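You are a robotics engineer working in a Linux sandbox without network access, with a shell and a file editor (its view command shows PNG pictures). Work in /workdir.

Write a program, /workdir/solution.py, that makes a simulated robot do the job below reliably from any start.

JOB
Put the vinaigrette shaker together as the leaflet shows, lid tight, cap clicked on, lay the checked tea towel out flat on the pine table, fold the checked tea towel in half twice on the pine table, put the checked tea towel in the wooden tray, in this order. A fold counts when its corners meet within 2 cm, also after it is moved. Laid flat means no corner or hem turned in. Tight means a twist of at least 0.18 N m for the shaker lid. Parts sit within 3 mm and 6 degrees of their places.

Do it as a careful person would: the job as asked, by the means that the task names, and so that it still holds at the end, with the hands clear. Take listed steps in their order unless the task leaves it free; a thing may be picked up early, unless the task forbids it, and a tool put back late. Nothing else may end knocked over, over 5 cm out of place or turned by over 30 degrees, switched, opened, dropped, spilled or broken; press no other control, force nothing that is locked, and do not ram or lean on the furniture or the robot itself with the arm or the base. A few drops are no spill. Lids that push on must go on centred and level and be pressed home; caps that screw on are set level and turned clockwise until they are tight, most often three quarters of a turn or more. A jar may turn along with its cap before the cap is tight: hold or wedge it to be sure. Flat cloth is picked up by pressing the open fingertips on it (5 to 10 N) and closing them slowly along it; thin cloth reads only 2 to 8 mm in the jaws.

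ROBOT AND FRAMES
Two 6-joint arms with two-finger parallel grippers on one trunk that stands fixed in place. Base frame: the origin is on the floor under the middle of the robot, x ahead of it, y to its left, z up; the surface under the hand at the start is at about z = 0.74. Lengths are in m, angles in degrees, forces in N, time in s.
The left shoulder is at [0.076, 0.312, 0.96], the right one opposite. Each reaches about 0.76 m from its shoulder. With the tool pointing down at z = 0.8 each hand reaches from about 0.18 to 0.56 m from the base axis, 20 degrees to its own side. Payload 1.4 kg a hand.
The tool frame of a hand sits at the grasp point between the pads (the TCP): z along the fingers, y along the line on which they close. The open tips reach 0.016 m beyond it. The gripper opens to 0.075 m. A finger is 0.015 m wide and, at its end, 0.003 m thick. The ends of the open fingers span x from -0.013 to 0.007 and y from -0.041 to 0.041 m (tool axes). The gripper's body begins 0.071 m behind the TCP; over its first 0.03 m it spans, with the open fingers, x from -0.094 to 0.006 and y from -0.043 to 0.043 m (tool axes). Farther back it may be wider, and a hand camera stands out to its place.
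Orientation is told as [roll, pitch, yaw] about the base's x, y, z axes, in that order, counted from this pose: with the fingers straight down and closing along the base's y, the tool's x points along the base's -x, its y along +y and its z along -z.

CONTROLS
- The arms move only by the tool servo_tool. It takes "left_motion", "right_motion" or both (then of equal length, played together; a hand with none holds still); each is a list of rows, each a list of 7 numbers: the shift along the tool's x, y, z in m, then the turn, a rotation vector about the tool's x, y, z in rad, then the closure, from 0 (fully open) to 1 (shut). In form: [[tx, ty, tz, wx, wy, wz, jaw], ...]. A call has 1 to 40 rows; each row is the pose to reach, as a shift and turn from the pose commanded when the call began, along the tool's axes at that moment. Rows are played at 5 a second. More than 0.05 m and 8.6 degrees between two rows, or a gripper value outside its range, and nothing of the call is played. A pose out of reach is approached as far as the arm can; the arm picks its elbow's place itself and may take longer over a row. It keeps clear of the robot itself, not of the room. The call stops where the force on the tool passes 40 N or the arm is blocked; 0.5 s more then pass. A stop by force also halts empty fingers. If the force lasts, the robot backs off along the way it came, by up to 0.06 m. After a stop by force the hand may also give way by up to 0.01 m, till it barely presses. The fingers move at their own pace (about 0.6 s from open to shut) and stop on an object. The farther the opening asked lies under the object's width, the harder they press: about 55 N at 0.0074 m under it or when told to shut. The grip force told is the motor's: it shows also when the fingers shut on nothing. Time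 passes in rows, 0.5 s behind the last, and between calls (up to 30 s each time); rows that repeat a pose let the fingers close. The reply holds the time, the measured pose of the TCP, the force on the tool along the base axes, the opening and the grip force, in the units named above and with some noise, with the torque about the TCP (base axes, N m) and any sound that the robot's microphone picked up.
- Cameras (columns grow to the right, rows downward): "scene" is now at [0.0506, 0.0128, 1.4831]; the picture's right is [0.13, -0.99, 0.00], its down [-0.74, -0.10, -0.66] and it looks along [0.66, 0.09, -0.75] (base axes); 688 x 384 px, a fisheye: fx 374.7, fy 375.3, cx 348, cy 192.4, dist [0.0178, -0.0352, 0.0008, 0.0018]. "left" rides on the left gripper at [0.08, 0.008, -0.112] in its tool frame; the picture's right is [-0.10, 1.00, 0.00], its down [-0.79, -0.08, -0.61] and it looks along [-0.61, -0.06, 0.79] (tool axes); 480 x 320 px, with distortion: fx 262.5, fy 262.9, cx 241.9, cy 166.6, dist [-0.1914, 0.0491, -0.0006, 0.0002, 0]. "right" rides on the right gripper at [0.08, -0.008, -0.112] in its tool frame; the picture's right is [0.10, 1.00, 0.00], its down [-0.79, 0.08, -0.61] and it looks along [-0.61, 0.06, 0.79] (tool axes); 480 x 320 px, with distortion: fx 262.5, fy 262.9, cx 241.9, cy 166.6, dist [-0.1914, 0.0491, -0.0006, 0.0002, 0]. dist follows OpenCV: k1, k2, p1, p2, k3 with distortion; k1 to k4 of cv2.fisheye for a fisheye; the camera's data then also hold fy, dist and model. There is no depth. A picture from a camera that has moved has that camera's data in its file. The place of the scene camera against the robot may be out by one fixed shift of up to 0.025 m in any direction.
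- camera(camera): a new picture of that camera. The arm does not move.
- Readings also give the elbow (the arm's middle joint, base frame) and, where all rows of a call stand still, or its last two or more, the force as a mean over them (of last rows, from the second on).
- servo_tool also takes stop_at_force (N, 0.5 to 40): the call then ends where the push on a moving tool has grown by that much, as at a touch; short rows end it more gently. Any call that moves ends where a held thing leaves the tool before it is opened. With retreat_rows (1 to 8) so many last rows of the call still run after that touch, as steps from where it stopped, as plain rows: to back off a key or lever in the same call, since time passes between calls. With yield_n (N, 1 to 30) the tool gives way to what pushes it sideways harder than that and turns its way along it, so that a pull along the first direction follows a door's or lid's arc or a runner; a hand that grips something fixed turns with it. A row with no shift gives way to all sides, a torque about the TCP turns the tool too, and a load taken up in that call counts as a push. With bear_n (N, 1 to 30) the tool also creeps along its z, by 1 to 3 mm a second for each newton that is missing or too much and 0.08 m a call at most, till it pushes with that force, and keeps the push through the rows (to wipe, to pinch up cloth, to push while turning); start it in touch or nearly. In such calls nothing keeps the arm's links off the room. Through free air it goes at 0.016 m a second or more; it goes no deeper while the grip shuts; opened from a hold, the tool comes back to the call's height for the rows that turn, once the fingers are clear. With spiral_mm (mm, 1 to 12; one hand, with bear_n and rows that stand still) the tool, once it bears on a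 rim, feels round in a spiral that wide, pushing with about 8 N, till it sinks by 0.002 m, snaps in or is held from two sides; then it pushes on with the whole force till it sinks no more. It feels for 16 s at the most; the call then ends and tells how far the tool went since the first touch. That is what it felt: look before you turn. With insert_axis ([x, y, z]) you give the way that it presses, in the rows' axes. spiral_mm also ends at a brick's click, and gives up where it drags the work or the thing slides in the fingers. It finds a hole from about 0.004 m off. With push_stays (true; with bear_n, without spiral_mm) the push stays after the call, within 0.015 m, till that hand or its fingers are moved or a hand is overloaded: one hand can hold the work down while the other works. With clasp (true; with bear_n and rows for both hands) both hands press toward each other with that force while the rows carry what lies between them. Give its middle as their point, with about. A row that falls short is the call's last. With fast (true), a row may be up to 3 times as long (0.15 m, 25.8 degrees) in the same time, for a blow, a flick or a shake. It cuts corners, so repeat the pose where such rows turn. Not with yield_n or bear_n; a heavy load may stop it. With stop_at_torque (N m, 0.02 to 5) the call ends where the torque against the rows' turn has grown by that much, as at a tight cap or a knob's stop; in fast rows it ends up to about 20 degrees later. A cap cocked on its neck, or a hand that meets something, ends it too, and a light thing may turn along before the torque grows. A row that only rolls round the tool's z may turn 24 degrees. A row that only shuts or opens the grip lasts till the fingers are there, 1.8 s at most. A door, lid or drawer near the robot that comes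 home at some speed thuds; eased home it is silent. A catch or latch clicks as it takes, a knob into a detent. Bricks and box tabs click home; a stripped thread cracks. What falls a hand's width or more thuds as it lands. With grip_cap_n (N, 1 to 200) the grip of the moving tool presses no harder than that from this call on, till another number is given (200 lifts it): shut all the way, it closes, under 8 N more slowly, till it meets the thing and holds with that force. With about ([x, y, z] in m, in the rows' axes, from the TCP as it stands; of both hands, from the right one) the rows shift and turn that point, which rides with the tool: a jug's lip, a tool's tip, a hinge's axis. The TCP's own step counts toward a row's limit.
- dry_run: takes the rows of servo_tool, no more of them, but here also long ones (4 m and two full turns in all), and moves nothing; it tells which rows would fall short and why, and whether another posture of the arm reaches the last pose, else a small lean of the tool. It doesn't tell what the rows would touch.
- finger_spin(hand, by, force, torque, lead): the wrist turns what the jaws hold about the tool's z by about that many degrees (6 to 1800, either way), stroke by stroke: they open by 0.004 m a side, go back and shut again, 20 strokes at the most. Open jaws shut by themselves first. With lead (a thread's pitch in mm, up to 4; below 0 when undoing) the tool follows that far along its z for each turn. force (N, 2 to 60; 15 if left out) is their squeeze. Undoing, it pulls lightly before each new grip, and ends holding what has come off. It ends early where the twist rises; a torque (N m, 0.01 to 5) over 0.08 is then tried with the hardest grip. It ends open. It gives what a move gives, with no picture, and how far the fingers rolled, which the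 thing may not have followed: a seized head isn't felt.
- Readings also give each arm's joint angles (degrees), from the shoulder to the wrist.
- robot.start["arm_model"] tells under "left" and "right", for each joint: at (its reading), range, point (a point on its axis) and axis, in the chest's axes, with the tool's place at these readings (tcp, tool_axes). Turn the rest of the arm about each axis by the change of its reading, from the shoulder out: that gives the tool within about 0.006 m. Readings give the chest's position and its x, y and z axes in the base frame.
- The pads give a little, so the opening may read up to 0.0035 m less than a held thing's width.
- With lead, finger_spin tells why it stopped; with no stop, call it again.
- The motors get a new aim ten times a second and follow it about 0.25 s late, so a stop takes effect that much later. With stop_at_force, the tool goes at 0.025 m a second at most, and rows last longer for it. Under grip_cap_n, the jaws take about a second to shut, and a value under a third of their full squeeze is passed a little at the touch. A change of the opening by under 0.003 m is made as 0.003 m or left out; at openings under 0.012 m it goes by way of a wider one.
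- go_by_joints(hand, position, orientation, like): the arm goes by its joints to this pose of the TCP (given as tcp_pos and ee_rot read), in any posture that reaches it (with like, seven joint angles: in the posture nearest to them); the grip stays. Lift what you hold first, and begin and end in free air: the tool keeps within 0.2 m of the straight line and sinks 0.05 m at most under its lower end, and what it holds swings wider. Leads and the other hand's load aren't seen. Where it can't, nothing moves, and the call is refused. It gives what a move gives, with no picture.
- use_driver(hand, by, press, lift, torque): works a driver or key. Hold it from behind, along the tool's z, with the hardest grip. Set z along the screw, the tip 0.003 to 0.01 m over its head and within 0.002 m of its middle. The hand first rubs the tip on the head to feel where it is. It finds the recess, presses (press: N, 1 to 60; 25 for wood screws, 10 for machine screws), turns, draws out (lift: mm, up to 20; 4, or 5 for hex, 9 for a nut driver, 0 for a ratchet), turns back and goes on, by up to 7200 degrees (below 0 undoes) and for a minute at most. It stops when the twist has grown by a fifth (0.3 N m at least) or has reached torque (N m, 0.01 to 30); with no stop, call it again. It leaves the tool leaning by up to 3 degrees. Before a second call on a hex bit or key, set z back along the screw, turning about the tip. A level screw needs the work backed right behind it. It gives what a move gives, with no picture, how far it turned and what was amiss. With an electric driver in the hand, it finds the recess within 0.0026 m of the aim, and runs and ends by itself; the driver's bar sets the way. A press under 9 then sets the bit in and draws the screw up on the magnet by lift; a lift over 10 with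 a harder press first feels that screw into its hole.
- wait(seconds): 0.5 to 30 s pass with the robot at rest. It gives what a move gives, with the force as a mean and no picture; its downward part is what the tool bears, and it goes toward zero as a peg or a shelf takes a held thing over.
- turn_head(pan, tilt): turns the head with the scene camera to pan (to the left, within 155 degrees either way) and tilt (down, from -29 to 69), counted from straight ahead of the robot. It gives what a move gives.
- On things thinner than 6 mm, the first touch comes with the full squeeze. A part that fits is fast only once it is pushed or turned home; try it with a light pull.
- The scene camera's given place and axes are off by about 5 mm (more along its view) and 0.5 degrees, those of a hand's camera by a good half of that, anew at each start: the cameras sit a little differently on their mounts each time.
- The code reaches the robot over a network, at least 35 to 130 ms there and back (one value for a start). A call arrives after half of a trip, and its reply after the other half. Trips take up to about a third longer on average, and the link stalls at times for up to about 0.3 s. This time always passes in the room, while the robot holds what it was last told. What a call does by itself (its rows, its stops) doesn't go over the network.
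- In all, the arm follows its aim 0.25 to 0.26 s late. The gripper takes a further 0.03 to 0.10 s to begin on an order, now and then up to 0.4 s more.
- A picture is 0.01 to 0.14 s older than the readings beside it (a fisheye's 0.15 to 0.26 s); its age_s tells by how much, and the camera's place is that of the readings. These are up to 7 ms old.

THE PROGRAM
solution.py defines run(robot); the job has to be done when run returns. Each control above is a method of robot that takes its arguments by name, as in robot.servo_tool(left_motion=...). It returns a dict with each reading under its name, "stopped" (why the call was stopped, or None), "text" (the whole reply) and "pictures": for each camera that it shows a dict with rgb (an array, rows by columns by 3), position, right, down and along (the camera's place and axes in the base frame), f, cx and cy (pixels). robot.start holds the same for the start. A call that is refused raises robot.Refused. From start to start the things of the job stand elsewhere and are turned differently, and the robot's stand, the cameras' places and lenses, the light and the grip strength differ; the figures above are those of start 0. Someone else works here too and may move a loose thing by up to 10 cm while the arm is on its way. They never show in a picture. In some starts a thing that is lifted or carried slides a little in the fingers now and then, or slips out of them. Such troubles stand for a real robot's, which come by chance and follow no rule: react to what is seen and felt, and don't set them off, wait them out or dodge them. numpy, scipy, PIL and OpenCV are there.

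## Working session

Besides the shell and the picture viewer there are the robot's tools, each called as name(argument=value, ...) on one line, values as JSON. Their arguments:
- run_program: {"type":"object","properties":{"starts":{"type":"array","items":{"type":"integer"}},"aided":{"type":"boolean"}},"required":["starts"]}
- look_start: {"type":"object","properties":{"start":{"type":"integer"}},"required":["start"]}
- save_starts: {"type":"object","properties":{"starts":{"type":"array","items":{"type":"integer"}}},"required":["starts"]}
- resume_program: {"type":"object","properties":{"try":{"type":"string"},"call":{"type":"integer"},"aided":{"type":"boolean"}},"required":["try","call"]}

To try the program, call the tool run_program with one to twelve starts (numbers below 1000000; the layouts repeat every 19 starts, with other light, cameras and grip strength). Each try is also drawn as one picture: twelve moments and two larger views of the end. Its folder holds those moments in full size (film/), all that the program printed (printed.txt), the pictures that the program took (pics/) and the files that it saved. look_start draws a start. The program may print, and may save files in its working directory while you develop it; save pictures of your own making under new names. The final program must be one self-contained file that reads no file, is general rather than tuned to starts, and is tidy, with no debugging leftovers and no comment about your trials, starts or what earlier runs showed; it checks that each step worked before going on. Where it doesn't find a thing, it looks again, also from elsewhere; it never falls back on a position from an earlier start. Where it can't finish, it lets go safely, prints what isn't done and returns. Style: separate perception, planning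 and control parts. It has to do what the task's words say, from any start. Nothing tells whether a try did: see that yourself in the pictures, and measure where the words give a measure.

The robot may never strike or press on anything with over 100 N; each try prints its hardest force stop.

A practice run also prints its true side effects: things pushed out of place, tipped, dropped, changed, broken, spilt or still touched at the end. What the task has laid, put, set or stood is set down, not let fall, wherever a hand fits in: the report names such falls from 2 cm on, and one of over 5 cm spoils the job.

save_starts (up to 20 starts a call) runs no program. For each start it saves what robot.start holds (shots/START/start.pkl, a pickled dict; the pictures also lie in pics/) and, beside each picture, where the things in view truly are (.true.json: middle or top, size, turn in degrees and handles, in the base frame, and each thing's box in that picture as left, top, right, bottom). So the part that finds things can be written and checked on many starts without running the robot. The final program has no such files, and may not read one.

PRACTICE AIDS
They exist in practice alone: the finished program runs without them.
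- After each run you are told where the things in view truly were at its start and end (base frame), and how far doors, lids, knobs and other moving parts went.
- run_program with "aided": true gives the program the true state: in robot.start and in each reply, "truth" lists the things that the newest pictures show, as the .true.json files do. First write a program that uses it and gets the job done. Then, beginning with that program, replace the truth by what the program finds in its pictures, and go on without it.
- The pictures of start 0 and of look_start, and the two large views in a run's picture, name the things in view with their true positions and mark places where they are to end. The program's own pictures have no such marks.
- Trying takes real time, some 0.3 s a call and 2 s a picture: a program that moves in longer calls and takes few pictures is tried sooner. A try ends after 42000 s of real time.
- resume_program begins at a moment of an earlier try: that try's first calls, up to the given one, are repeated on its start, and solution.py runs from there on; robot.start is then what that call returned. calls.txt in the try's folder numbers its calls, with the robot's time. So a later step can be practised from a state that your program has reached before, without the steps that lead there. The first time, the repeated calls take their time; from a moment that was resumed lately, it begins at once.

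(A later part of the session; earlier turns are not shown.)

```bash
cd /workdir/dev; cat src/30_planning.py src/32_cloth_planning.py
```

```text
# ======================================================================================
# Planning
# ======================================================================================

WIDEST = 0.075
OVERHEAD = 0.935
PLATFORM_FRONT, PLATFORM_TOP = 0.137, 0.89


def box_points(x, y, z):
    """Points all over the faces of a box, given its three ranges."""
    points = np.stack(np.meshgrid(*(np.linspace(*span, int((span[1] - span[0]) / 0.012) + 2) for span in (x, y, z))), -1)
    inner = np.zeros(points.shape[:3], bool)
    inner[1:-1, 1:-1, 1:-1] = True
    return points[~inner]


BODY_BOXES = [((-0.095, 0.012), (-0.08, 0.08), (-0.16, -0.066)), ((0.02, 0.095), (-0.022, 0.022), (-0.14, -0.097))]
BODY_POINTS = np.vstack([box_points(*box) for box in BODY_BOXES])
BODY_CORNERS = np.array([corner for box in BODY_BOXES for corner in itertools.product(*box)])


def gripper_points(gap):
    """Points on the gripper, in the tool frame. Each finger is a wedge that widens backward."""
    fingers = []
    for z in np.arange(0.016, -0.066, -0.008):
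        back = np.interp(z, (-0.065, -0.022, 0, 0.016), (-0.09, -0.04, -0.02, -0.009))
        for x in np.linspace(back, 0.006, int(-back / 0.009) + 2):
            fingers += [(x, side * (gap / 2 + out), z) for side in (-1, 1) for out in (0, 0.003 + 0.28 * (0.016 - z))]
    return np.vstack([fingers, BODY_POINTS])


def platform_gaps(points):
    return np.maximum(points[:, 0] - PLATFORM_FRONT, points[:, 2] - PLATFORM_TOP)


class Room:
    """What a gripper has to keep clear of."""

    def __init__(self, layout, parts, heap=True):
        heights = layout.heights * (layout.heights > BOARD_HEIGHT)
        if heap:
            depth = WORKTOP.cell * ndimage.distance_transform_edt(layout.heap)
            heights = np.maximum(heights, np.minimum(2 * depth, 0.075))
        self.layout = layout
        points = np.vstack([WORKTOP.points(TABLE + heights)[heights > 0]] + [part.surface() for part in parts])
        self.tree, self.plan = cKDTree(points), cKDTree(points[:, :2])

    def distance(self, points):
        """How far the nearest of the points is from anything but the table, up to 3 cm."""
        return min(self.tree.query(points, distance_upper_bound=0.03)[0].min(), platform_gaps(points).min(), 0.03)

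    def clearance(self, pose, gap):
        """The same for a gripper. Its fingertips may come near the table, the rest of it not."""
        local = gripper_points(gap)
        points = pose.to_base(local)
        over = points[:, 2] - TABLE - BOARD_HEIGHT * (self.layout.board.distance(points) < 0)
        return min(self.distance(points), (over + 0.008 * (local[:, 2] > -0.01)).min())

    def elbow_room(self, places):
        """The level distance of places from the nearest thing."""
        return self.plan.query(np.asarray(places)[..., :2])[0]


def body_gaps(balls):
    """How much room an arm's balls have before the robot keeps them from its own platform and trunk."""
    x, y, z = balls.T
    beyond = np.array([[x - 0.181, z - 0.854], [x, abs(y) - 0.2]])
    return np.linalg.norm(np.maximum(beyond, 0), axis=1).min(0) - Chain.RADII


def body_gap(arm, q):
    return body_gaps(arm.chain.balls(q)).min()


def ball_gaps(these, those):
    return norm(these[:, None] - those) - Chain.RADII[:, None] - Chain.RADII


def arm_gap(arms, poses):
    """The room between the two arms at {arm: Pose}; an arm that is not named stays where it is."""
    postures = {arm: arm.joints_for(poses[arm]) if arm in poses else arm.goal for arm in arms}
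    balls = [arm.chain.balls(q) for arm, q in postures.items()]
    hands = [arm.chain.forward(q).to_base(BODY_POINTS[::3]) for arm, q in postures.items()]
    return min(ball_gaps(*balls).min(),
               cKDTree(hands[0]).query(hands[1], distance_upper_bound=0.1)[0].min())


def leant_into_reach(arm, pose, margin=5, about=None):
    """The pose, leant about its TCP or another point no more than it takes for the arm to reach it; or None."""
    side = np.cross(heading(arm.outward(pose.p)), UP)
    for lean in sorted(range(-39, 121, 3), key=abs):
        leant = pose.turned(rotation(side * lean), pose.p if about is None else about)
        if arm.margin(leant) > margin:
            return leant
    return None


def reaching(arm, point, yaw=None, lean=0.0):
    """A pose at a point, as near to this yaw and outward lean as the arm can do."""
    out = arm.outward(point)
    yaw = out if yaw is None else out + np.clip(wrap(yaw - out), -100, 100)
    pose = leant_into_reach(arm, Pose(vec(point), tool_axes(yaw, lean, out)))
    if pose is None:
        raise Trouble(f"the {arm.name} arm does not reach {np.round(point, 2)}")
    return pose


def overhead(arm, pose, height=OVERHEAD):
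    """The pose, raised to a height at which the hand passes over everything."""
    raised = Pose(at_height(pose.p, max(pose.p[2], height)), pose.R)
    return leant_into_reach(arm, raised) or reaching(arm, raised.p)


def parking(arm):
    return Pose(vec(0.2, 0.5 * arm.side, 1.0), tool_axes(40 * arm.side, 10))


def board_viewpoints(arm, board):
    """Poses, high over the parts, from which a hand's camera sees the board in varied ways."""
    x, y = board.centre
    if arm.side > 0:
        places = [(0.24, y + 0.02, 0.94, 0), (x - 0.02, y + 0.09, 0.94, -80), (0.44, y - 0.02, 0.95, -110),
                  (x - 0.02, y - 0.09, 0.94, 75), (0.26, y - 0.17, 0.97, 40), (0.40, y - 0.2, 0.96, 70)]
    else:
        places = [(0.23, y - 0.17, 0.96, 25), (0.26, y - 0.24, 0.94, 65), (0.36, y - 0.20, 0.95, 95),
                  (0.42, y - 0.27, 0.93, 125), (0.34, y - 0.36, 0.98, 90)]
    return [reaching(arm, vec(point), yaw) for *point, yaw in places]


def tray_viewpoints(arm, tray):
    x, y = tray.centre
    places = [(x + 0.02, y - 0.02, 0.95, 40), (x + 0.09, y, 0.96, -10), (x, y - 0.03, 0.95, -95)]
    return [reaching(arm, vec(point), yaw) for *point, yaw in places]


def search_viewpoints(arm, board, wide):
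    """Poses from which the camera covers where the parts may be; `wide` gives other ones."""
    y = board.centre[1]
    if wide:
        places = [(0.3, y + 0.16, 1.0, 30), (0.48, y + 0.1, 0.97, -60), (0.5, y - 0.1, 0.97, 0),
                  (0.42, y - 0.27, 0.97, -30), (0.27, y - 0.25, 0.97, -100), (0.27, y - 0.05, 0.97, 60)]
    else:
        places = [(0.3, y + 0.05, 0.97, -60), (0.47, y, 0.96, -20), (0.45, y - 0.17, 0.96, -40), (0.3, y - 0.17, 0.97, 30)]
    return [reaching(arm, vec(point), yaw) for *point, yaw in places]


def close_viewpoints(arm, part, room):
    """Two poses from which the camera sees a part from close by and from different sides."""
    point = vec(np.clip(part.middle[0], 0.26, 0.5), part.middle[1], max(part.surface()[:, 2].max() + 0.07, 0.86))
    poses = []
    for turn in (-45, 45):
        choices = [reaching(arm, point + UP * rise, arm.outward(point) + turn) for rise in (0, 0.04, 0.08)]
        poses.append(next((pose for pose in choices if room.clearance(pose, WIDEST) > 0.025), choices[-1]))
    return poses


@dataclass
class Grasp:
    """How a kind of part is taken: the TCP's height over its foot, and the squeeze."""
    height: float
    force: float


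GRASPS = {BOTTLE: Grasp(0.105, 35), STRAINER: Grasp(0.0245, 20), LID: Grasp(0.02, 45), CAP: Grasp(0.02, 40),
          SHAKER: Grasp(LID_SEAT + 0.02, 45)}


def gap_for(kind):
    return min(2 * kind.radius + 0.022, WIDEST)


def awkwardness(arm, pose, room, gap, rise=0.04):
    """The cost of a pose that is come at from above; infinite where it can't be used."""
    poses = (pose, pose.raised(rise))
    margin = min(arm.margin(each) for each in poses)
    clearance = min(room.clearance(each, gap) for each in poses) if margin > 3 else 0
    if clearance < 0.005:
        return math.inf
    q = arm.joints_for(pose)
    spare = body_gap(arm, q)
    if spare < -0.004:
        return math.inf
    return 3 * max(1 - margin / 15, 0) + 4 * max(1 - clearance / 0.02, 0) + 6 * max(1 - spare / 0.03, 0) + abs(q[5]) / 120


def best(options):
    """The choice of the cheapest (cost, choice), or None if none can be used."""
    cost, choice = min(options, key=lambda option: option[0], default=(math.inf, None))
    return choice if cost < math.inf else None


def spun(pose, angle):
    return Pose(pose.p, pose.R @ rotation(UP * angle))


def plan_grasp(arm, part, room):
    """The tool's pose for taking a part that stands or leans, or None."""
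    options, gap = [], gap_for(part.kind)
    for lean, spin in itertools.product((0, -10, 10, -20, 20, 30), range(0, 360, 15)):
        tips = Pose(UP * (GRASPS[part.kind].height - 0.01), tool_axes(0, lean))
        pose = spun(part.pose, spin).then(tips.backed(0.01))
        options.append((awkwardness(arm, pose, room, gap) + abs(lean) / 8 + 8 * abs(pose.R[2, 1]), pose))
    return best(options)


def plan_placing(arm, grip, goal, room, roll=None):
    """The tool's pose that puts a part, held at `grip` in the tool frame, in the place of `goal`.

    The part is round, so the tool may be anywhere about its axis: by choice at this wrist roll.
    """
    options = []
    for spin in range(0, 360, 5):
        pose = spun(goal.pose, spin).then(grip.inverse())
        cost = awkwardness(arm, pose, room, gap_for(goal.kind))
        if roll is not None and cost < math.inf:
            cost += abs(arm.joints_for(pose)[5] - roll) / 8
        options.append((cost, pose))
    return best(options)


def free_places(arm, room, radius, clear):
    """Level places, in easy reach, for a foot of this radius, with their costs: `clear` off all else is best."""
    layout = room.layout
    points = Grid((0.27, 0.52), (-0.15, 0.55), 0.01).points(TABLE).reshape(-1, 3)
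    edge, space = layout.board.distance(points), room.elbow_room(points)
    points[edge < 0, 2] += BOARD_HEIGHT
    reach = norm((points - arm.chain.base)[:, :2])
    usable = (abs(edge) > radius + 0.012) & (space > radius + 0.025) & (reach < 0.42) & (reach > 0.26)
    usable &= layout.at(points, grown(layout.bare, -22)) > 0
    costs = 40 * np.maximum(clear - space, 0) + 8 * abs(reach - 0.34)
    return points[usable], costs[usable]


def plan_site(arm, room, bottle):
    """Where to stand the bottle for the work: on the pine by choice, where its rim shows best."""
    points, costs = free_places(arm, room, BOTTLE.radius, 0.11)
    left_of_board = points[:, 1] > room.layout.board.centre[1]
    costs = costs + 0.7 * (points[:, 2] > TABLE) + 0.7 * left_of_board + 2 * norm((points - bottle.middle)[:, :2])
    return best(zip(costs, points))


def plan_stand(arm, room):
    """Where the shaker is to end: beyond the board from where the towel will lie."""
    points, costs = free_places(arm, room, BOTTLE.radius, 0.11)
    return best(zip(costs + 20 * abs(room.layout.board.centre[1] + 0.13 - points[:, 1]), points))


def standing(kind, foot):
    return Part(kind, Pose(vec(foot), np.eye(3)))


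def lying_grasps(bottle, pitches, height):
    """Tool poses across a lying bottle; at a positive pitch the fingers point toward its foot."""
    for pitch, side in itertools.product(pitches, (0, 180)):
        way = bearing(-bottle.axis)
        yield pitch, Pose(bottle.at(height), tool_axes(way + side, pitch, way))


def plan_raising(arm, bottle, site, room):
    """A grasp on the lying bottle with which it can be stood on the site, or None."""
    options = []
    for pitch, pose in lying_grasps(bottle, range(30, 61, 10), 0.07):
        cost = awkwardness(arm, pose, room, WIDEST)
        if cost < math.inf and plan_placing(arm, pose.inverse().then(bottle.pose), standing(BOTTLE, site), room):
            options.append((cost + abs(pitch - 50) / 20, pose))
    return best(options)


def plan_relaying(arm, bottle, site, room):
    """A grasp on the lying bottle, and the tool's pose that lays it where it can be raised."""
    grasps = sorted(((awkwardness(arm, pose, room, WIDEST) + abs(pitch) / 25, pose)
                     for pitch, pose in lying_grasps(bottle, range(-40, 41, 10), 0.06)), key=lambda option: option[0])
    points, costs = free_places(arm, room, 0.045, 0.1)
    for (cost, grasp), point in itertools.product(grasps[:3], points[np.argsort(costs)][:60:6]):
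        for turn in (90, -90, 120, -120, 150, -150, 180) if cost < math.inf else ():
            turned = rotation(UP * (arm.outward(point) + turn - bearing(bottle.axis)))
            shift = point + UP * BOTTLE.radius - bottle.middle
            pose, laid = (each.turned(turned, bottle.middle).shifted(shift) for each in (grasp, bottle.pose))
            laid = Part(BOTTLE, laid)
            level = len({room.layout.board.distance(laid.at(height)) < 0.005 for height in (0, 0.06, 0.12)}) == 1
            if (level and room.distance(laid.surface()) > 0.015 and awkwardness(arm, pose, room, WIDEST) < 4
                    and plan_raising(arm, laid, site, room)):
                return grasp, pose
    return None


STROKE, THREAD_PITCH = 105, 0.004
MEETING = vec(0.36, 0.22, 0.99)


def screwing_grasp(arm, point):
    """The pose at a point from which the wrist has its whole stroke to turn clockwise."""
    return reaching(arm, point, arm.outward(point) + STROKE)


def screwing(arm, centre, angle):
    """The poses that turn what the tool holds clockwise about an upright, as far as the arm can."""
    poses = []
    for turned in np.linspace(0, angle, math.ceil(abs(angle) / 5) + 1)[1:]:
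        pose = arm.target.turned(rotation(-UP * turned), centre).raised(-THREAD_PITCH * max(turned, 0) / 360)
        if arm.margin(pose) < 3:
            break
        poses.append(pose)
    return poses


def bottle_hold(arm, shaker):
    """The level pose in which this arm holds the bottle that hangs from its lid."""
    point = shaker.at(0.025)
    return Pose(point, tool_axes(arm.outward(point), 90))


TIPS = vec(-0.001, 0, 0.016)
USUAL_TOWEL = (0.34, 0.48)


def plan_spread(layout, size=USUAL_TOWEL):
    """Where the towel is to lie, with a long hem toward the robot: off the tray, and off the board if it can be."""
    options, paper = [], cKDTree(WORKTOP.points(0)[layout.leaflet][:, :2])
    tray, board = (slab.outline(0.02)[0] for slab in (layout.tray, layout.board))
    for y, yaw in itertools.product(np.arange(-0.25, 0.1, 0.005), range(-8, 9, 2)):
        near = 0.217 + size[1] / 2 * abs(heading(yaw)[1])
        spread = Slab(vec(near + size[0] / 2, y), yaw, size)
        wants = (3 * (0.03 - spread.distance(tray).min()), 0.025 - spread.distance(board).min(),
                 2 * (0.08 - paper.query(spread.outline(0.03)[0])[0].min()))
        options.append((np.square(np.maximum(wants, 0)).sum() + (yaw / 300) ** 2 + (y / 30) ** 2, spread))
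    return best(options)


def room_beyond(layout, spread):
    """How far from the middle of its place, away from the robot, the towel may hang without touching the leaflet."""
    paper = (WORKTOP.points(0)[layout.leaflet][:, :2] - spread.centre) @ spread.axes.T
    ahead = paper[abs(paper[:, 1]) < spread.size[1] / 2 + 0.02, 0]
    return min(ahead.min(initial=1.0) - 0.015, 0.615 - spread.centre[0])


def tips_at(point, axes):
    """The tool's pose in which the fingertips stand on a point."""
    return Pose(point - axes @ TIPS + UP * 0.007 * abs(axes[2, 0]), axes)


def yaw_of(pose):
    """The yaw that a tool would have if it were swung to point down."""
    return bearing(-(rotation_between(pose.R[:, 2], -UP) @ pose.R[:, 0]))


@dataclass
class Station:
    """Where a hand that carries cloth is to have its fingertips, its yaw, and the pitch that it would like."""
    point: np.ndarray
    yaw: float
    pitch: float = 0.0

    def toward(self, other, share):
        return Station(*(a + (b - a) * share for a, b in zip(vars(self).values(), vars(other).values())))


def station_of(arm):
    """The station of an arm's target. The yaw is counted on from the arm's outward bearing."""
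    pose, out = arm.target, arm.outward(arm.target.p)
    yaw = out + wrap(yaw_of(pose) - out)
    return Station(pose.to_base(TIPS), yaw, math.degrees(math.atan2(pose.R[:, 2] @ heading(yaw), -pose.R[2, 2])))


def strain(arms, postures, stations):
    """How much {arm: joint angles} miss {arm: Station} and crowd the robot itself, as residuals."""
    residuals, balls = [], {arm: arm.chain.balls(postures.get(arm, arm.goal)) for arm in arms}
    for arm, station in stations.items():
        pose = arm.chain.true_pose(postures[arm], arm.errors)
        body = pose.to_base(BODY_CORNERS)
        residuals += [(pose.to_base(TIPS) - station.point) / 0.0002, wrap(yaw_of(pose) - station.yaw) / 2,
                      (pose.R[:, 2] - tool_axes(station.yaw, station.pitch)[:, 2]) / 0.4,
                      np.maximum(10 - np.minimum(postures[arm] - Chain.LOW, Chain.HIGH - postures[arm]), 0) / 1.5,
                      np.maximum(0.012 - body_gaps(balls[arm]), 0) / 0.002,
                      np.maximum(0.012 - np.minimum(platform_gaps(body), body[:, 2] - TABLE - TRAY_HEIGHT), 0) / 0.002]
    return vec(*residuals, np.maximum(0.04 - ball_gaps(*balls.values()).min(0), 0) / 0.004)


def plan_carry(arms, tracks):
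    """The poses along {arm: [Station]}. The hands lean as far as reach and the room between them call for."""
    routes, count = {arm: [] for arm in tracks}, len(tracks)
    low, high = np.tile(Chain.LOW + 2, count), np.tile(Chain.HIGH - 2, count)
    joints = np.clip(vec(*(arm.goal for arm in tracks)), low + 0.1, high - 0.1)
    for stations in zip(*tracks.values()):
        stations, last = dict(zip(tracks, stations)), joints
        joints = least_squares(lambda q: vec(strain(arms, dict(zip(tracks, q.reshape(-1, 6))), stations), (q - last) / 40),
                               last, bounds=(low, high), x_scale=10, ftol=1e-3, max_nfev=25).x
        for (arm, station), q in zip(stations.items(), joints.reshape(-1, 6)):
            routes[arm].append(arm.chain.true_pose(q, arm.errors))
            if norm(routes[arm][-1].to_base(TIPS) - station.point) > 0.03:
                raise Trouble(f"the {arm.name} arm does not reach {np.round(station.point, 2)}")
    return routes


def plan_pinch(arms, arm, point, yaws, room, gap):
    """A pose with both fingertips level on a point, at one of the yaws, a list of (cost, yaw); or None."""
    options, point = [], at_height(point, TABLE + BOARD_HEIGHT * (room.layout.board.distance(point) < gap / 3))
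    for (cost, yaw), pitch in itertools.product(yaws, (0, 8, -8, 16, -16, 24, -24, 32, -32, 40, -40)):
        pose = tips_at(point, tool_axes(yaw, pitch))
        cost += abs(pitch) / 16 + awkwardness(arm, pose, room, gap)
        if cost < math.inf:
            spare = min(arm_gap(arms, {arm: each}) for each in (pose, pose.raised(0.04)))
            options.append((cost + 8 * max(1 - spare / 0.04, 0) if spare > 0.005 else math.inf, pose))
    return best(options)


def astride(corner, facing=None):
    """The yaws at which the fingers stand on either side of a corner; by choice with the camera
    over the cloth if `facing` is true, and on the other side if it is false."""
    inward = bearing(corner.inward)
    return [(abs(turn) / 12 + 6 * (facing is not None and facing != (side == 180)), inward + side + turn)
            for side in (0, 180) for turn in (0, 15, -15, 30, -30, 45, -45)]


def laying(length):
    """The (distance, z) stations of a hand that lays hanging cloth of this length down without slack."""
    shares = ((0, 1.1), (0.07, 0.9), (0.27, 0.8), (0.54, 0.63), (0.82, 0.38), (0.97, 0.17))
    return [(ahead * length, TABLE + height * length) for ahead, height in shares]


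def arch(start, end):
    """The way of a corner that is turned over like a page: half a circle."""
    middle, radius = (start + end) / 2, norm(end - start) / 2
    return [middle + (start - middle) * heading(angle)[0] + UP * 0.93 * radius * heading(angle)[1]
            for angle in range(30, 181, 15)]
```

```bash
cd /workdir/dev; cat src/40_control.py src/50_job.py src/60_towel.py
```

```text
# ======================================================================================
# Control
# ======================================================================================

class Arm:
    """One arm: its calibration, its last reading, and the aim that its servo holds."""

    def __init__(self, name, start):
        self.name = name
        self.side = 1 if name == "left" else -1
        self.chain = Chain(self.side)
        self.errors = np.zeros(9)
        self.read(start)
        self.rated_mount = self.chain.forward(self.q).inverse().then(camera_pose(start["pictures"][name]))
        self.mount = self.rated_mount
        self.aim, self.goal = self.q.copy(), self.q.copy()
        self.course = np.zeros(6)
        self.trim = np.zeros((2, 6))
        self.unsure = np.ones(6, bool)
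        self.gap = self.opening
        self.load = np.zeros(3)

    def read(self, reply):
        axes = Rotation.from_euler("xyz", reply[self.name + "_ee_rot"], degrees=True).as_matrix()
        self.q = self.chain.inverse(Pose(vec(reply[self.name + "_tcp_pos"]), axes @ FINGERS_DOWN))
        self.force = vec(reply.get(self.name + "_mean force", reply[self.name + "_force"]))
        self.torque = vec(reply[self.name + "_torque"])
        self.opening = reply[self.name + "_opening"]

    @property
    def pose(self):
        return self.chain.true_pose(self.q, self.errors)

    @property
    def target(self):
        """The pose that the arm was last sent to."""
        return self.chain.true_pose(self.goal, self.errors)

    def joints_for(self, pose):
        return self.chain.reading_for(pose, self.errors)

    def margin(self, pose):
        return self.chain.margin(self.joints_for(pose))

    def outward(self, point):
        """The bearing of a point from this arm's base."""
        return bearing(point - self.chain.base)

    def lead(self, q, course):
        """What the aim has to be ahead by for joints that move the way of `course`."""
        trim = np.where(course > 0, self.trim[0], self.trim[1])
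        return course * self.chain.play(q) + abs(course) * trim

    def learn(self, run_in):
        """After a move through free air, takes in how far the joints really trailed."""
        moved = (run_in * self.course > 0.5) & (abs(self.course) > 0.99)
        miss = np.where(moved, self.aim - self.q - self.lead(self.q, self.course), 0)
        astray = self.unsure | (abs(miss) > 1)
        self.aim = self.aim - np.where(astray, miss, 0)
        for row, way in enumerate((self.course > 0, self.course < 0)):
            self.trim[row] = np.clip(self.trim[row] + np.where(way & ~astray, 0.7 * miss, 0), -1, 1)
        self.unsure &= ~moved

    def lose_aim(self):
        """The robot has set a new aim by itself: it is guessed from the force on the tool."""
        self.aim = self.q + self.chain.deflection(self.q, -self.force * (norm(self.force) > 4))
        self.goal = self.q.copy()
        self.course, self.load = np.zeros(6), np.zeros(3)
        self.unsure[:] = True


@dataclass
class Step:
    """One row for one arm: joint angles, the opening, and the force that the tool pushes with."""
    q: np.ndarray
    gap: float
    push: np.ndarray


class Rig:
    """Moves the arms to true poses and takes pictures with true camera poses."""

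    ROW_SHIFT, ROW_TURN = 0.048, 8.3

    def __init__(self, robot):
        self.robot = robot
        self.left, self.right = self.arms = Arm("left", robot.start), Arm("right", robot.start)
        self.scene_error = np.zeros(6)
        self.sounds = []
        RIG[0] = self  #DBG

    def other(self, arm):
        return self.left if arm is self.right else self.right

    def call(self, name, **arguments):
        reply = getattr(self.robot, name)(**arguments)
        for arm in self.arms:
            arm.read(reply)
        self.sounds += [line for line in reply["text"].splitlines() if line.startswith("heard")]
        return reply

    def look(self, arm=None):
        """A picture by this arm's camera, or by the scene camera."""
        name = arm.name if arm else "scene"
        picture = self.robot.camera(camera=name)["pictures"][name]
        if arm is None:
            return View(picture, corrected(camera_pose(picture), self.scene_error))
        arm.q = arm.chain.inverse(camera_pose(picture).then(arm.rated_mount.inverse()))
        return View(picture, arm.pose.then(arm.mount), arm.q, arm.pose)

    def play(self, tracks, hold=2, free=True, **options):
        """Plays tracks of equal length, {arm: [Step]}. Tells whether a stop asked for in `options` came."""
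        rows = {arm: self._rows(arm, steps + steps[-1:] * hold) for arm, steps in tracks.items()}
        rows = self._refined(rows)
        count = len(next(iter(rows.values()))) - 1
        for first in range(0, count, 40):
            batch = {arm: track[first:first + 41] for arm, track in rows.items()}
            motions = {arm.name + "_motion": self._relative(arm, track) for arm, track in batch.items()}
            for arm, track in batch.items():
                arm.aim, arm.course, step = track[-1]
                arm.goal, arm.gap, arm.load = step.q, step.gap, step.push
            if self._servo(list(batch), motions, options):
                return True
            for arm, track in batch.items():
                if "bear_n" in options:
                    arm.lose_aim()
                elif free and hold and first + 40 >= count and not arm.load.any() and norm(arm.force) < 4:
                    arm.learn(arm.goal - track[max(len(track) - hold - 5, 0)][2].q)
        return False

    def _servo(self, arms, motions, options):
        reply = self.call("servo_tool", **motions, **options)
        stopped = reply["stopped"]
        if stopped or "out of reach" in reply["text"]:
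            for arm in arms:
                arm.lose_aim()
        if max(map(float, re.findall(r"short by ([\d.]+) m", reply["text"])), default=0) > 0.012:
            raise Trouble("the arm fell short of its way")
        if stopped and "left the tool" in stopped:
            raise Dropped(stopped)
        if stopped and not {"stop_at_force", "stop_at_torque"} & set(options):
            raise Trouble(f"the arm was stopped: {stopped}")
        return bool(stopped)

    @staticmethod
    def _rows(arm, steps):
        """The aims that make the soft, sticky joints pass through the steps."""
        rows, course, last = [(arm.aim, arm.course, Step(arm.goal, arm.gap, arm.load))], arm.course, arm.goal
        for step in steps:
            course = np.clip(course + (step.q - last) / 0.06, -1, 1)
            last = step.q
            aim = step.q + arm.lead(step.q, course) + arm.chain.deflection(step.q, step.push)
            rows.append((np.clip(aim, Chain.LOW + 0.5, Chain.HIGH - 0.5), course, step))
        return rows

    def _refined(self, rows):
        """Splits rows that are longer than the servo takes."""
        parts = 1
        for arm, track in rows.items():
            poses = [arm.chain.forward(row[0]) for row in track]
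            sizes = [max(norm(b.p - a.p) / self.ROW_SHIFT, norm(rotvec_of(a.R.T @ b.R)) / self.ROW_TURN)
                     for a, b in zip(poses, poses[1:])]
            parts = np.maximum(parts, np.ceil(sizes)).astype(int)
        return {arm: track[:1] + [(a[0] + (b[0] - a[0]) * k / n, b[1], b[2])
                                  for a, b, n in zip(track, track[1:], parts) for k in range(1, n + 1)]
                for arm, track in rows.items()}

    def _relative(self, arm, track):
        origin = arm.chain.forward(track[0][0]).inverse()
        rows = []
        for aim, _, step in track[1:]:
            pose = origin.then(arm.chain.forward(aim))
            closure = min(max(1 - step.gap / WIDEST, 0), 1)
            rows.append(vec(pose.p, np.radians(rotvec_of(pose.R)), closure).tolist())
        return rows

    def follow(self, routes, pace=0.03, gap=None, push=None, least=1, **options):
        """Takes the arms together along {arm: [Pose]}, by their joints from pose to pose."""
        knots = {}
        for arm, poses in routes.items():
            joints = [arm.joints_for(pose) for pose in poses]
            if min(arm.chain.margin(q) for q in joints) < 0:
                raise Trouble(f"a pose is out of the {arm.name} arm's reach")
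            knots[arm] = np.array([arm.goal] + joints)
        lengths = np.max([[self._length(arm, a, b, pace) for a, b in zip(q, q[1:])]
                          for arm, q in knots.items()], axis=0)
        marks = np.r_[0, np.cumsum(lengths + 1e-6)]
        count = max(least, math.ceil(marks[-1]) + (marks[-1] > 2))
        shares = np.arange(1, count + 1) / count
        places = marks[-1] * (shares - 0.06 * np.sin(2 * np.pi * shares))
        tracks = {}
        for arm, q in knots.items():
            joints = np.array([np.interp(places, marks, column) for column in q.T]).T
            end_gap = arm.gap if gap is None else gap
            end_push = np.zeros(3) if push is None else push[arm]
            tracks[arm] = [Step(row, arm.gap + (end_gap - arm.gap) * share, arm.load + (end_push - arm.load) * share)
                           for row, share in zip(joints, shares)]
        return self.play(tracks, **options)

    @staticmethod
    def _length(arm, a, b, pace):
        """The number of rows that the way between two postures takes."""
        poses = [arm.chain.forward(a + (b - a) * share) for share in (0, 0.5, 1)]
        return sum(max(norm(v.p - u.p) / pace, norm(rotvec_of(u.R.T @ v.R)) / 5.8) for u, v in zip(poses, poses[1:]))

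    def straight(self, goals, **options):
        """Takes the tools together in straight lines to {arm: Pose}."""
        count = max(math.ceil(max(norm(pose.p - arm.target.p) / 0.02, norm(rotvec_of(arm.target.R.T @ pose.R)) / 8))
                    for arm, pose in goals.items()) or 1
        return self.follow({arm: [arm.target.toward(pose, k / count) for k in range(1, count + 1)]
                            for arm, pose in goals.items()}, **options)

    def settle(self, goals, within=0.001, tries=6, way=-UP):
        """Works off what friction has left between the tools and {arm: Pose}, across `way`.

        Tiny moves stick and slip, so the joints back off and ease in again, from the side that
        suits a further move along `way`.
        """
        for attempt in range(tries + 1):
            tracks = {}
            for arm, pose in goals.items():
                wanted, error = arm.joints_for(pose), pose.p - arm.pose.p
                if norm(error - 0.7 * way * (error @ way)) > within * (1 + attempt / 8) or abs(wanted - arm.q).max() > 1:
                    run_in = wanted - arm.joints_for(pose.shifted(-0.008 * way))
                    run_in = np.where(run_in < -0.1, -1, 1) * np.clip(abs(run_in), 0.8, 2)
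                    tracks[arm] = [Step(wanted - run_in * share, arm.gap, np.zeros(3))
                                   for share in (1.0, 1.1, 1.1, 1.1, 1.03, 0.55, 0.22, 0.07, 0)]
            trace("settle", [round(1000 * norm((pose.p - arm.pose.p)[:2]), 1) for arm, pose in goals.items()], level=2)  #DBG
            if not tracks or attempt == tries:
                break
            self.play(tracks)

    def grip(self, arms, gap, rows=1, hold=2, **options):
        """Sets the opening while the arms keep their aims."""
        motions = {}
        for arm in arms:
            gaps = np.linspace(arm.gap, gap, rows + 1)[1:].tolist() + [gap] * hold
            motions[arm.name + "_motion"] = [[0.0] * 6 + [min(max(1 - g / WIDEST, 0), 1)] for g in gaps]
            arm.gap = gap
        self._servo(arms, motions, options)

    def relax(self, *arms):
        """Stops pushing, where the tools are."""
        self.follow({arm: [arm.pose] for arm in arms}, least=3, free=False)

    def travel(self, arm, pose, height=OVERHEAD, **options):
        """Goes up, over everything at this height, and down to a pose; short ways stay as low as their ends."""
        if norm((pose.p - arm.target.p)[:2]) < 0.02:
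            height = max(pose.p[2], arm.target.p[2])
        if arm.target.p[2] < height - 0.02:
            top = overhead(arm, arm.target, height)
            self.straight({arm: top}, hold=0)
        self.follow({arm: [overhead(arm, pose, height), pose]}, **options)


# ======================================================================================
# The job
# ======================================================================================

def park(rig, *arms):
    rig.follow({arm: [parking(arm)] for arm in arms or rig.arms}, pace=0.04, gap=WIDEST)


def calibrate(rig):
    """Calibrates arms and cameras. Returns the table's layout and the views of the board."""
    park(rig)
    rig.call("turn_head", pan=0, tilt=58)
    overview = rig.look()
    board, tray = find_board(overview), find_tray(overview)
    if board is None or tray is None:
        raise Trouble("the board or the tray is not to be seen")
    fit = Calibration(rig.arms, board, tray)
    fit.add(None, overview, fit.BOARD, fit.TRAY)
    tours = {rig.right: [(pose, fit.TRAY) for pose in tray_viewpoints(rig.right, tray)], rig.left: []}
    for arm, tour in tours.items():
        for pose, slab in tour + [(pose, fit.BOARD) for pose in board_viewpoints(arm, board)]:
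            rig.follow({arm: [pose]}, hold=3)
            fit.add(arm, rig.look(arm), slab)
        park(rig, arm)
    fit.solve((40, 25, 12, 6), [fit.BOARD])
    fit.solve((16, 10, 6, 3, 3), [fit.BOARD, fit.TRAY])
    trace("calibrated", fit.x.round(1), [fit.support(arm) for arm in (None, *rig.arms)])  #DBG
    keep("fit", rig.arms, board, tray)  #DBG
    rig.scene_error = fit.scene_error(fit.x)
    for arm in rig.arms:
        arm.errors, arm.mount = fit.errors(arm, fit.x), fit.mount(arm, fit.x)
    for shot in fit.shots:
        shot.view.pose = fit.camera(shot.arm, shot.view, fit.x)
    layout = Layout(overview, fit.slab(fit.BOARD, fit.x), fit.slab(fit.TRAY, fit.x))
    return layout, [shot.view for shot in fit.shots if fit.BOARD in shot.cues]


INSET, PINCH_GAP = 0.018, 0.05


def fingertips(arm):
    return arm.pose.to_base(TIPS)


class ClothHandler:
    """Pinches, moves and lets go of cloth."""

    def __init__(self, rig, layout, parts):
        self.rig, self.layout = rig, layout
        self.room = Room(layout, parts, heap=False)
        self.grips, self.sag = {}, {arm: 0.0 for arm in rig.arms}

    def survey(self):
        return Cloth(self.rig.look(), self.layout)

    def plan(self, arm, point, yaws, gap=PINCH_GAP):
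        pose = plan_pinch(self.rig.arms, arm, point, yaws, self.room, gap)
        if pose is None:
            raise Trouble(f"the {arm.name} hand cannot get at the towel")
        return pose

    def pose_at(self, arm, corner, facing, inset=INSET):
        return self.plan(arm, corner.tip + corner.inward * inset, astride(corner, facing))

    def close_look(self, arm, corner, facing):
        """The cloth about a corner, seen from just over it."""
        pose = self.pose_at(arm, corner, facing)
        self.rig.travel(arm, overhead(arm, pose, pose.p[2] + 0.06), hold=3, gap=WIDEST, grip_cap_n=200)
        return Cloth(self.rig.look(arm), self.layout, patch(corner.tip))

    def find_corner(self, arm, corner, facing):
        seen = self.close_look(arm, corner, facing).corner_near(corner, 0.045)
        trace("corner", arm.name, corner.tip, seen and ((seen.tip - corner.tip) * 1000, seen.angle, angle_between(seen.inward, corner.inward)), towel_truth(seen or corner))  #DBG
        if seen is None:
            raise Trouble("a corner of the towel is not where it was")
        return seen

    def pinch_corner(self, arm, corner, facing, inset=INSET):
        pose = self.pose_at(arm, corner, facing, inset)
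        if norm((pose.p - arm.target.p)[:2]) > 0.06:
            self.rig.travel(arm, overhead(arm, pose, pose.p[2] + 0.06), hold=0, gap=PINCH_GAP, grip_cap_n=200)
        self.pinch(arm, pose, bearing(corner.inward))

    def press_on(self, arm, pose, gap, force, within=0.0025):
        """Sets the open fingertips down at a pose. Returns that pose at the height where they came to rest."""
        rig, push = self.rig, 0.0
        rig.straight({arm: pose.raised(0.02)}, pace=0.015, gap=gap)
        rig.settle({arm: pose.raised(0.02)}, within=within)
        rig.straight({arm: pose.raised(0.004)}, pace=0.006, free=False)
        for _ in range(6):
            if arm.force[2] > force:
                break
            push += np.clip(force + 1.5 - arm.force[2], 0, 4)
            rig.follow({arm: [pose.raised(0.004)]}, least=2, push={arm: -UP * push})
        trace("pressed", (arm.pose.p - pose.p) * 1000, arm.force[2], push)  #DBG
        self.sag[arm] = arm.pose.p[2] - pose.p[2]
        return pose.raised(self.sag[arm])

    def pinch(self, arm, pose, inward, gap=PINCH_GAP, within=0.0025):
        """Gathers the cloth between the fingertips. Its turning is counted from the bearing `inward`."""
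        pose = self.press_on(arm, pose, gap, 7, within)
        for _ in range(2):
            with contextlib.suppress(Dropped):
                self.rig.grip([arm], 0, rows=8, hold=3)
                break
        self.rig.straight({arm: pose.raised(0.015)}, pace=0.01)
        trace("pinched", arm.opening, round(yaw_of(arm.pose)), towel_held(arm))  #DBG
        self.grips[arm] = wrap(yaw_of(pose) - inward)
        self.check_grips()

    def check_grips(self):
        for arm in list(self.grips):
            if arm.opening < 0.0004:
                del self.grips[arm]
                raise Dropped(f"the {arm.name} hand has no hold on the towel")

    def carry(self, ways, pace=0.025, lean=0, **options):
        """Takes the fingertips together along {arm: [(point, inward)]}, leaning as they must.

        `inward` is the bearing at which the cloth is to leave the fingers; None keeps it.
        """
        tracks = {}
        counts = np.max([np.ceil(norm(np.diff([arm.target.to_base(TIPS)] + [point for point, _ in way], axis=0)) / 0.04)
                         for arm, way in ways.items()], axis=0).astype(int)
        for arm, way in ways.items():
            here, yaw, tracks[arm] = arm.target.to_base(TIPS), yaw_of(arm.target), []
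            for (point, inward), count in zip(way, np.maximum(counts, 1)):
                out = arm.outward(point)
                turn = 0 if inward is None else wrap(inward + self.grips[arm] - out) - wrap(yaw - out)
                tracks[arm] += [(here + (point - here) * share, yaw + turn * share) for share in np.arange(1, count + 1) / count]
                here, yaw = point, yaw + turn
        self.rig.follow(plan_carry(self.rig.arms, tracks, lean), pace=pace, **options)
        self.check_grips()

    def release(self, *arms, gap=0.04):
        for arm in arms:
            self.grips.pop(arm, None)
        self.rig.grip(arms, gap, rows=5, hold=3)
        self.rig.straight({arm: overhead(arm, arm.target, arm.target.p[2] + 0.05) for arm in arms}, pace=0.012, hold=0)

    def withdraw(self, *arms):
        arms = arms or self.rig.arms
        self.rig.straight({arm: overhead(arm, arm.target.shifted(vec(0, 0.05 * arm.side, 0))) for arm in arms}, hold=0)
        park(self.rig, *arms)

    def low(self, point):
        """The place just over whatever lies about a point."""
        heights = ndimage.maximum_filter(self.layout.heights * ~self.layout.leaflet, 19)
        return at_height(point, TABLE + 0.012 + self.layout.at(point[None], heights)[0])


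class TowelJob(ClothHandler):
    """Opens the towel out, folds it and puts it away."""

    def __init__(self, rig, layout, parts):
        super().__init__(rig, layout, parts)
        self.spread = plan_spread(layout)

    def abreast(self, stations, span, inward=90, **options):
        """Takes both hands, `span` apart, through (along, z) stations over the towel's place."""
        self.carry({arm: [(self.spread.at(along, arm.side * span / 2, z), self.spread.yaw - arm.side * inward)
                          for along, z in stations] for arm in self.rig.arms}, **options)

    def stretch(self, station, span, widest, inward=90):
        """Moves the hands apart till the cloth holds them back. Returns its length between them."""
        self.abreast([station], span, inward)
        while span < widest:
            span += 0.014
            self.abreast([station], span, inward, free=False)
            apart = norm(fingertips(self.rig.left) - fingertips(self.rig.right))
            asked = norm(self.rig.left.target.to_base(TIPS) - self.rig.right.target.to_base(TIPS))
            trace("stretch", asked, apart, self.rig.right.force[1] - self.rig.left.force[1])  #DBG
            if asked - apart > 0.008:
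                break
        trace("stretched", apart, towel_truth(self.rig.look() and None))  #DBG
        return apart

    def take_ends(self):
        """Hangs the towel from one hand and trails its lowest corner over the table for the other."""
        left, right = self.rig.arms
        far, aside = heading(0), heading(90)
        self.pinch_corner(right, replace(self.survey().tip_toward(far), inward=-far), True, inset=0.025)
        start, y = right.target.p, min(self.spread.centre[1] + 0.17, 0.07)
        self.carry({right: [(vec(start[0] - 0.04, start[1], 0.9), None), (vec(0.42, y - 0.04, 1.1), 200),
                            (vec(0.4, y, 1.38), 210)]}, hold=6)
        self.carry({right: [(vec(0.4, y - 0.1, 1.31), 180), (vec(0.4, y - 0.3, 1.17), 140),
                            (vec(0.4, y - 0.52, 1.0), 110)]})
        tip = self.survey().tip_toward(aside)
        tip = self.close_look(left, tip, False).tip_toward(aside, tip.tip, 0.05) or tip
        trace("trailed", tip, towel_truth(tip))  #DBG
        self.pinch_corner(left, tip, False, inset=0.022)

    def lay_doubled(self, shortest):
        """Lays the towel, held at the ends of a diagonal, so that the other two corners point at the robot.

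        Returns the view of it, and those corners by the hand that each is nearer to.
        """
        self.carry({arm: [(at_height(arm.target.p, max(arm.target.p[2], 0.9)), None)] for arm in self.rig.arms}, hold=0)
        self.abreast([(-0.04, 1.09)], shortest - 0.04, hold=0)
        span = self.stretch((-0.1, 1.09), shortest, 0.63) - 0.012
        self.abreast([(-0.14, 1.05), (-0.02, 0.95), (0.14, 0.82)], span)
        cloth = self.survey()
        flaps = {arm: cloth.corner_near(Corner(self.spread.at(-0.1, arm.side * 0.085), heading(self.spread.yaw)), 0.1)
                 for arm in self.rig.arms}
        trace("flaps", [c and (c.tip, round(c.angle), len(cloth.weave_at(c, 0.005).points), towel_truth(c)) for c in flaps.values()], towel_truth())  #DBG
        if None in flaps.values() or flaps[self.rig.left] is flaps[self.rig.right]:
            raise Trouble("the towel's corners do not show")
        top = max(flaps, key=lambda arm: len(cloth.weave_at(flaps[arm], 0.005).points))
        return flaps, top

    def put_down(self, *arms):
        self.carry({arm: [(self.low(arm.target.to_base(TIPS)), None)] for arm in arms}, pace=0.015)
        self.release(*arms)

    def take_flaps(self, flaps, top):
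        """Lets go of the doubled towel and takes it by its two flaps, the upper one first."""
        self.put_down(*self.rig.arms)
        self.withdraw(self.rig.other(top))
        self.pinch_corner(top, self.find_corner(top, flaps[top], False), False)
        self.carry({top: [(top.target.p + vec(0.04, 0.14 * top.side, 0.05), -30 * top.side)]})
        under = self.rig.other(top)
        self.pinch_corner(under, self.find_corner(under, flaps[under], False), False)

    def take_hem(self, flaps, top):
        """Changes one hand over to the upper flap, so that a long hem runs between the hands."""
        self.put_down(top)
        self.pinch_corner(top, self.find_corner(top, flaps[top], False), False)
        self.carry({top: [(top.target.p + vec(0.03, 0, 0.12), None)]}, hold=0)

    def lay_from_hem(self):
        """Hangs the towel by the hem that is held and draws it out over the table, toward the robot."""
        span = self.stretch((0.07, 1.13), 0.41, 0.53, 45) - 0.004
        self.spread = plan_spread(self.layout, (0.72 * span, span + 0.01))
        far, near, drop = room_beyond(self.layout, self.spread), 0.012 - self.spread.size[0] / 2, self.spread.size[0]
        way = laying(drop)
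        self.abreast([(far, way[0][1])], span, 45, hold=5)
        self.abreast([(max(far - ahead, near), z) for ahead, z in way[1:]] + [(near, TABLE + 0.012)], span, 45)
        self.release(*self.rig.arms)
        self.withdraw()
```

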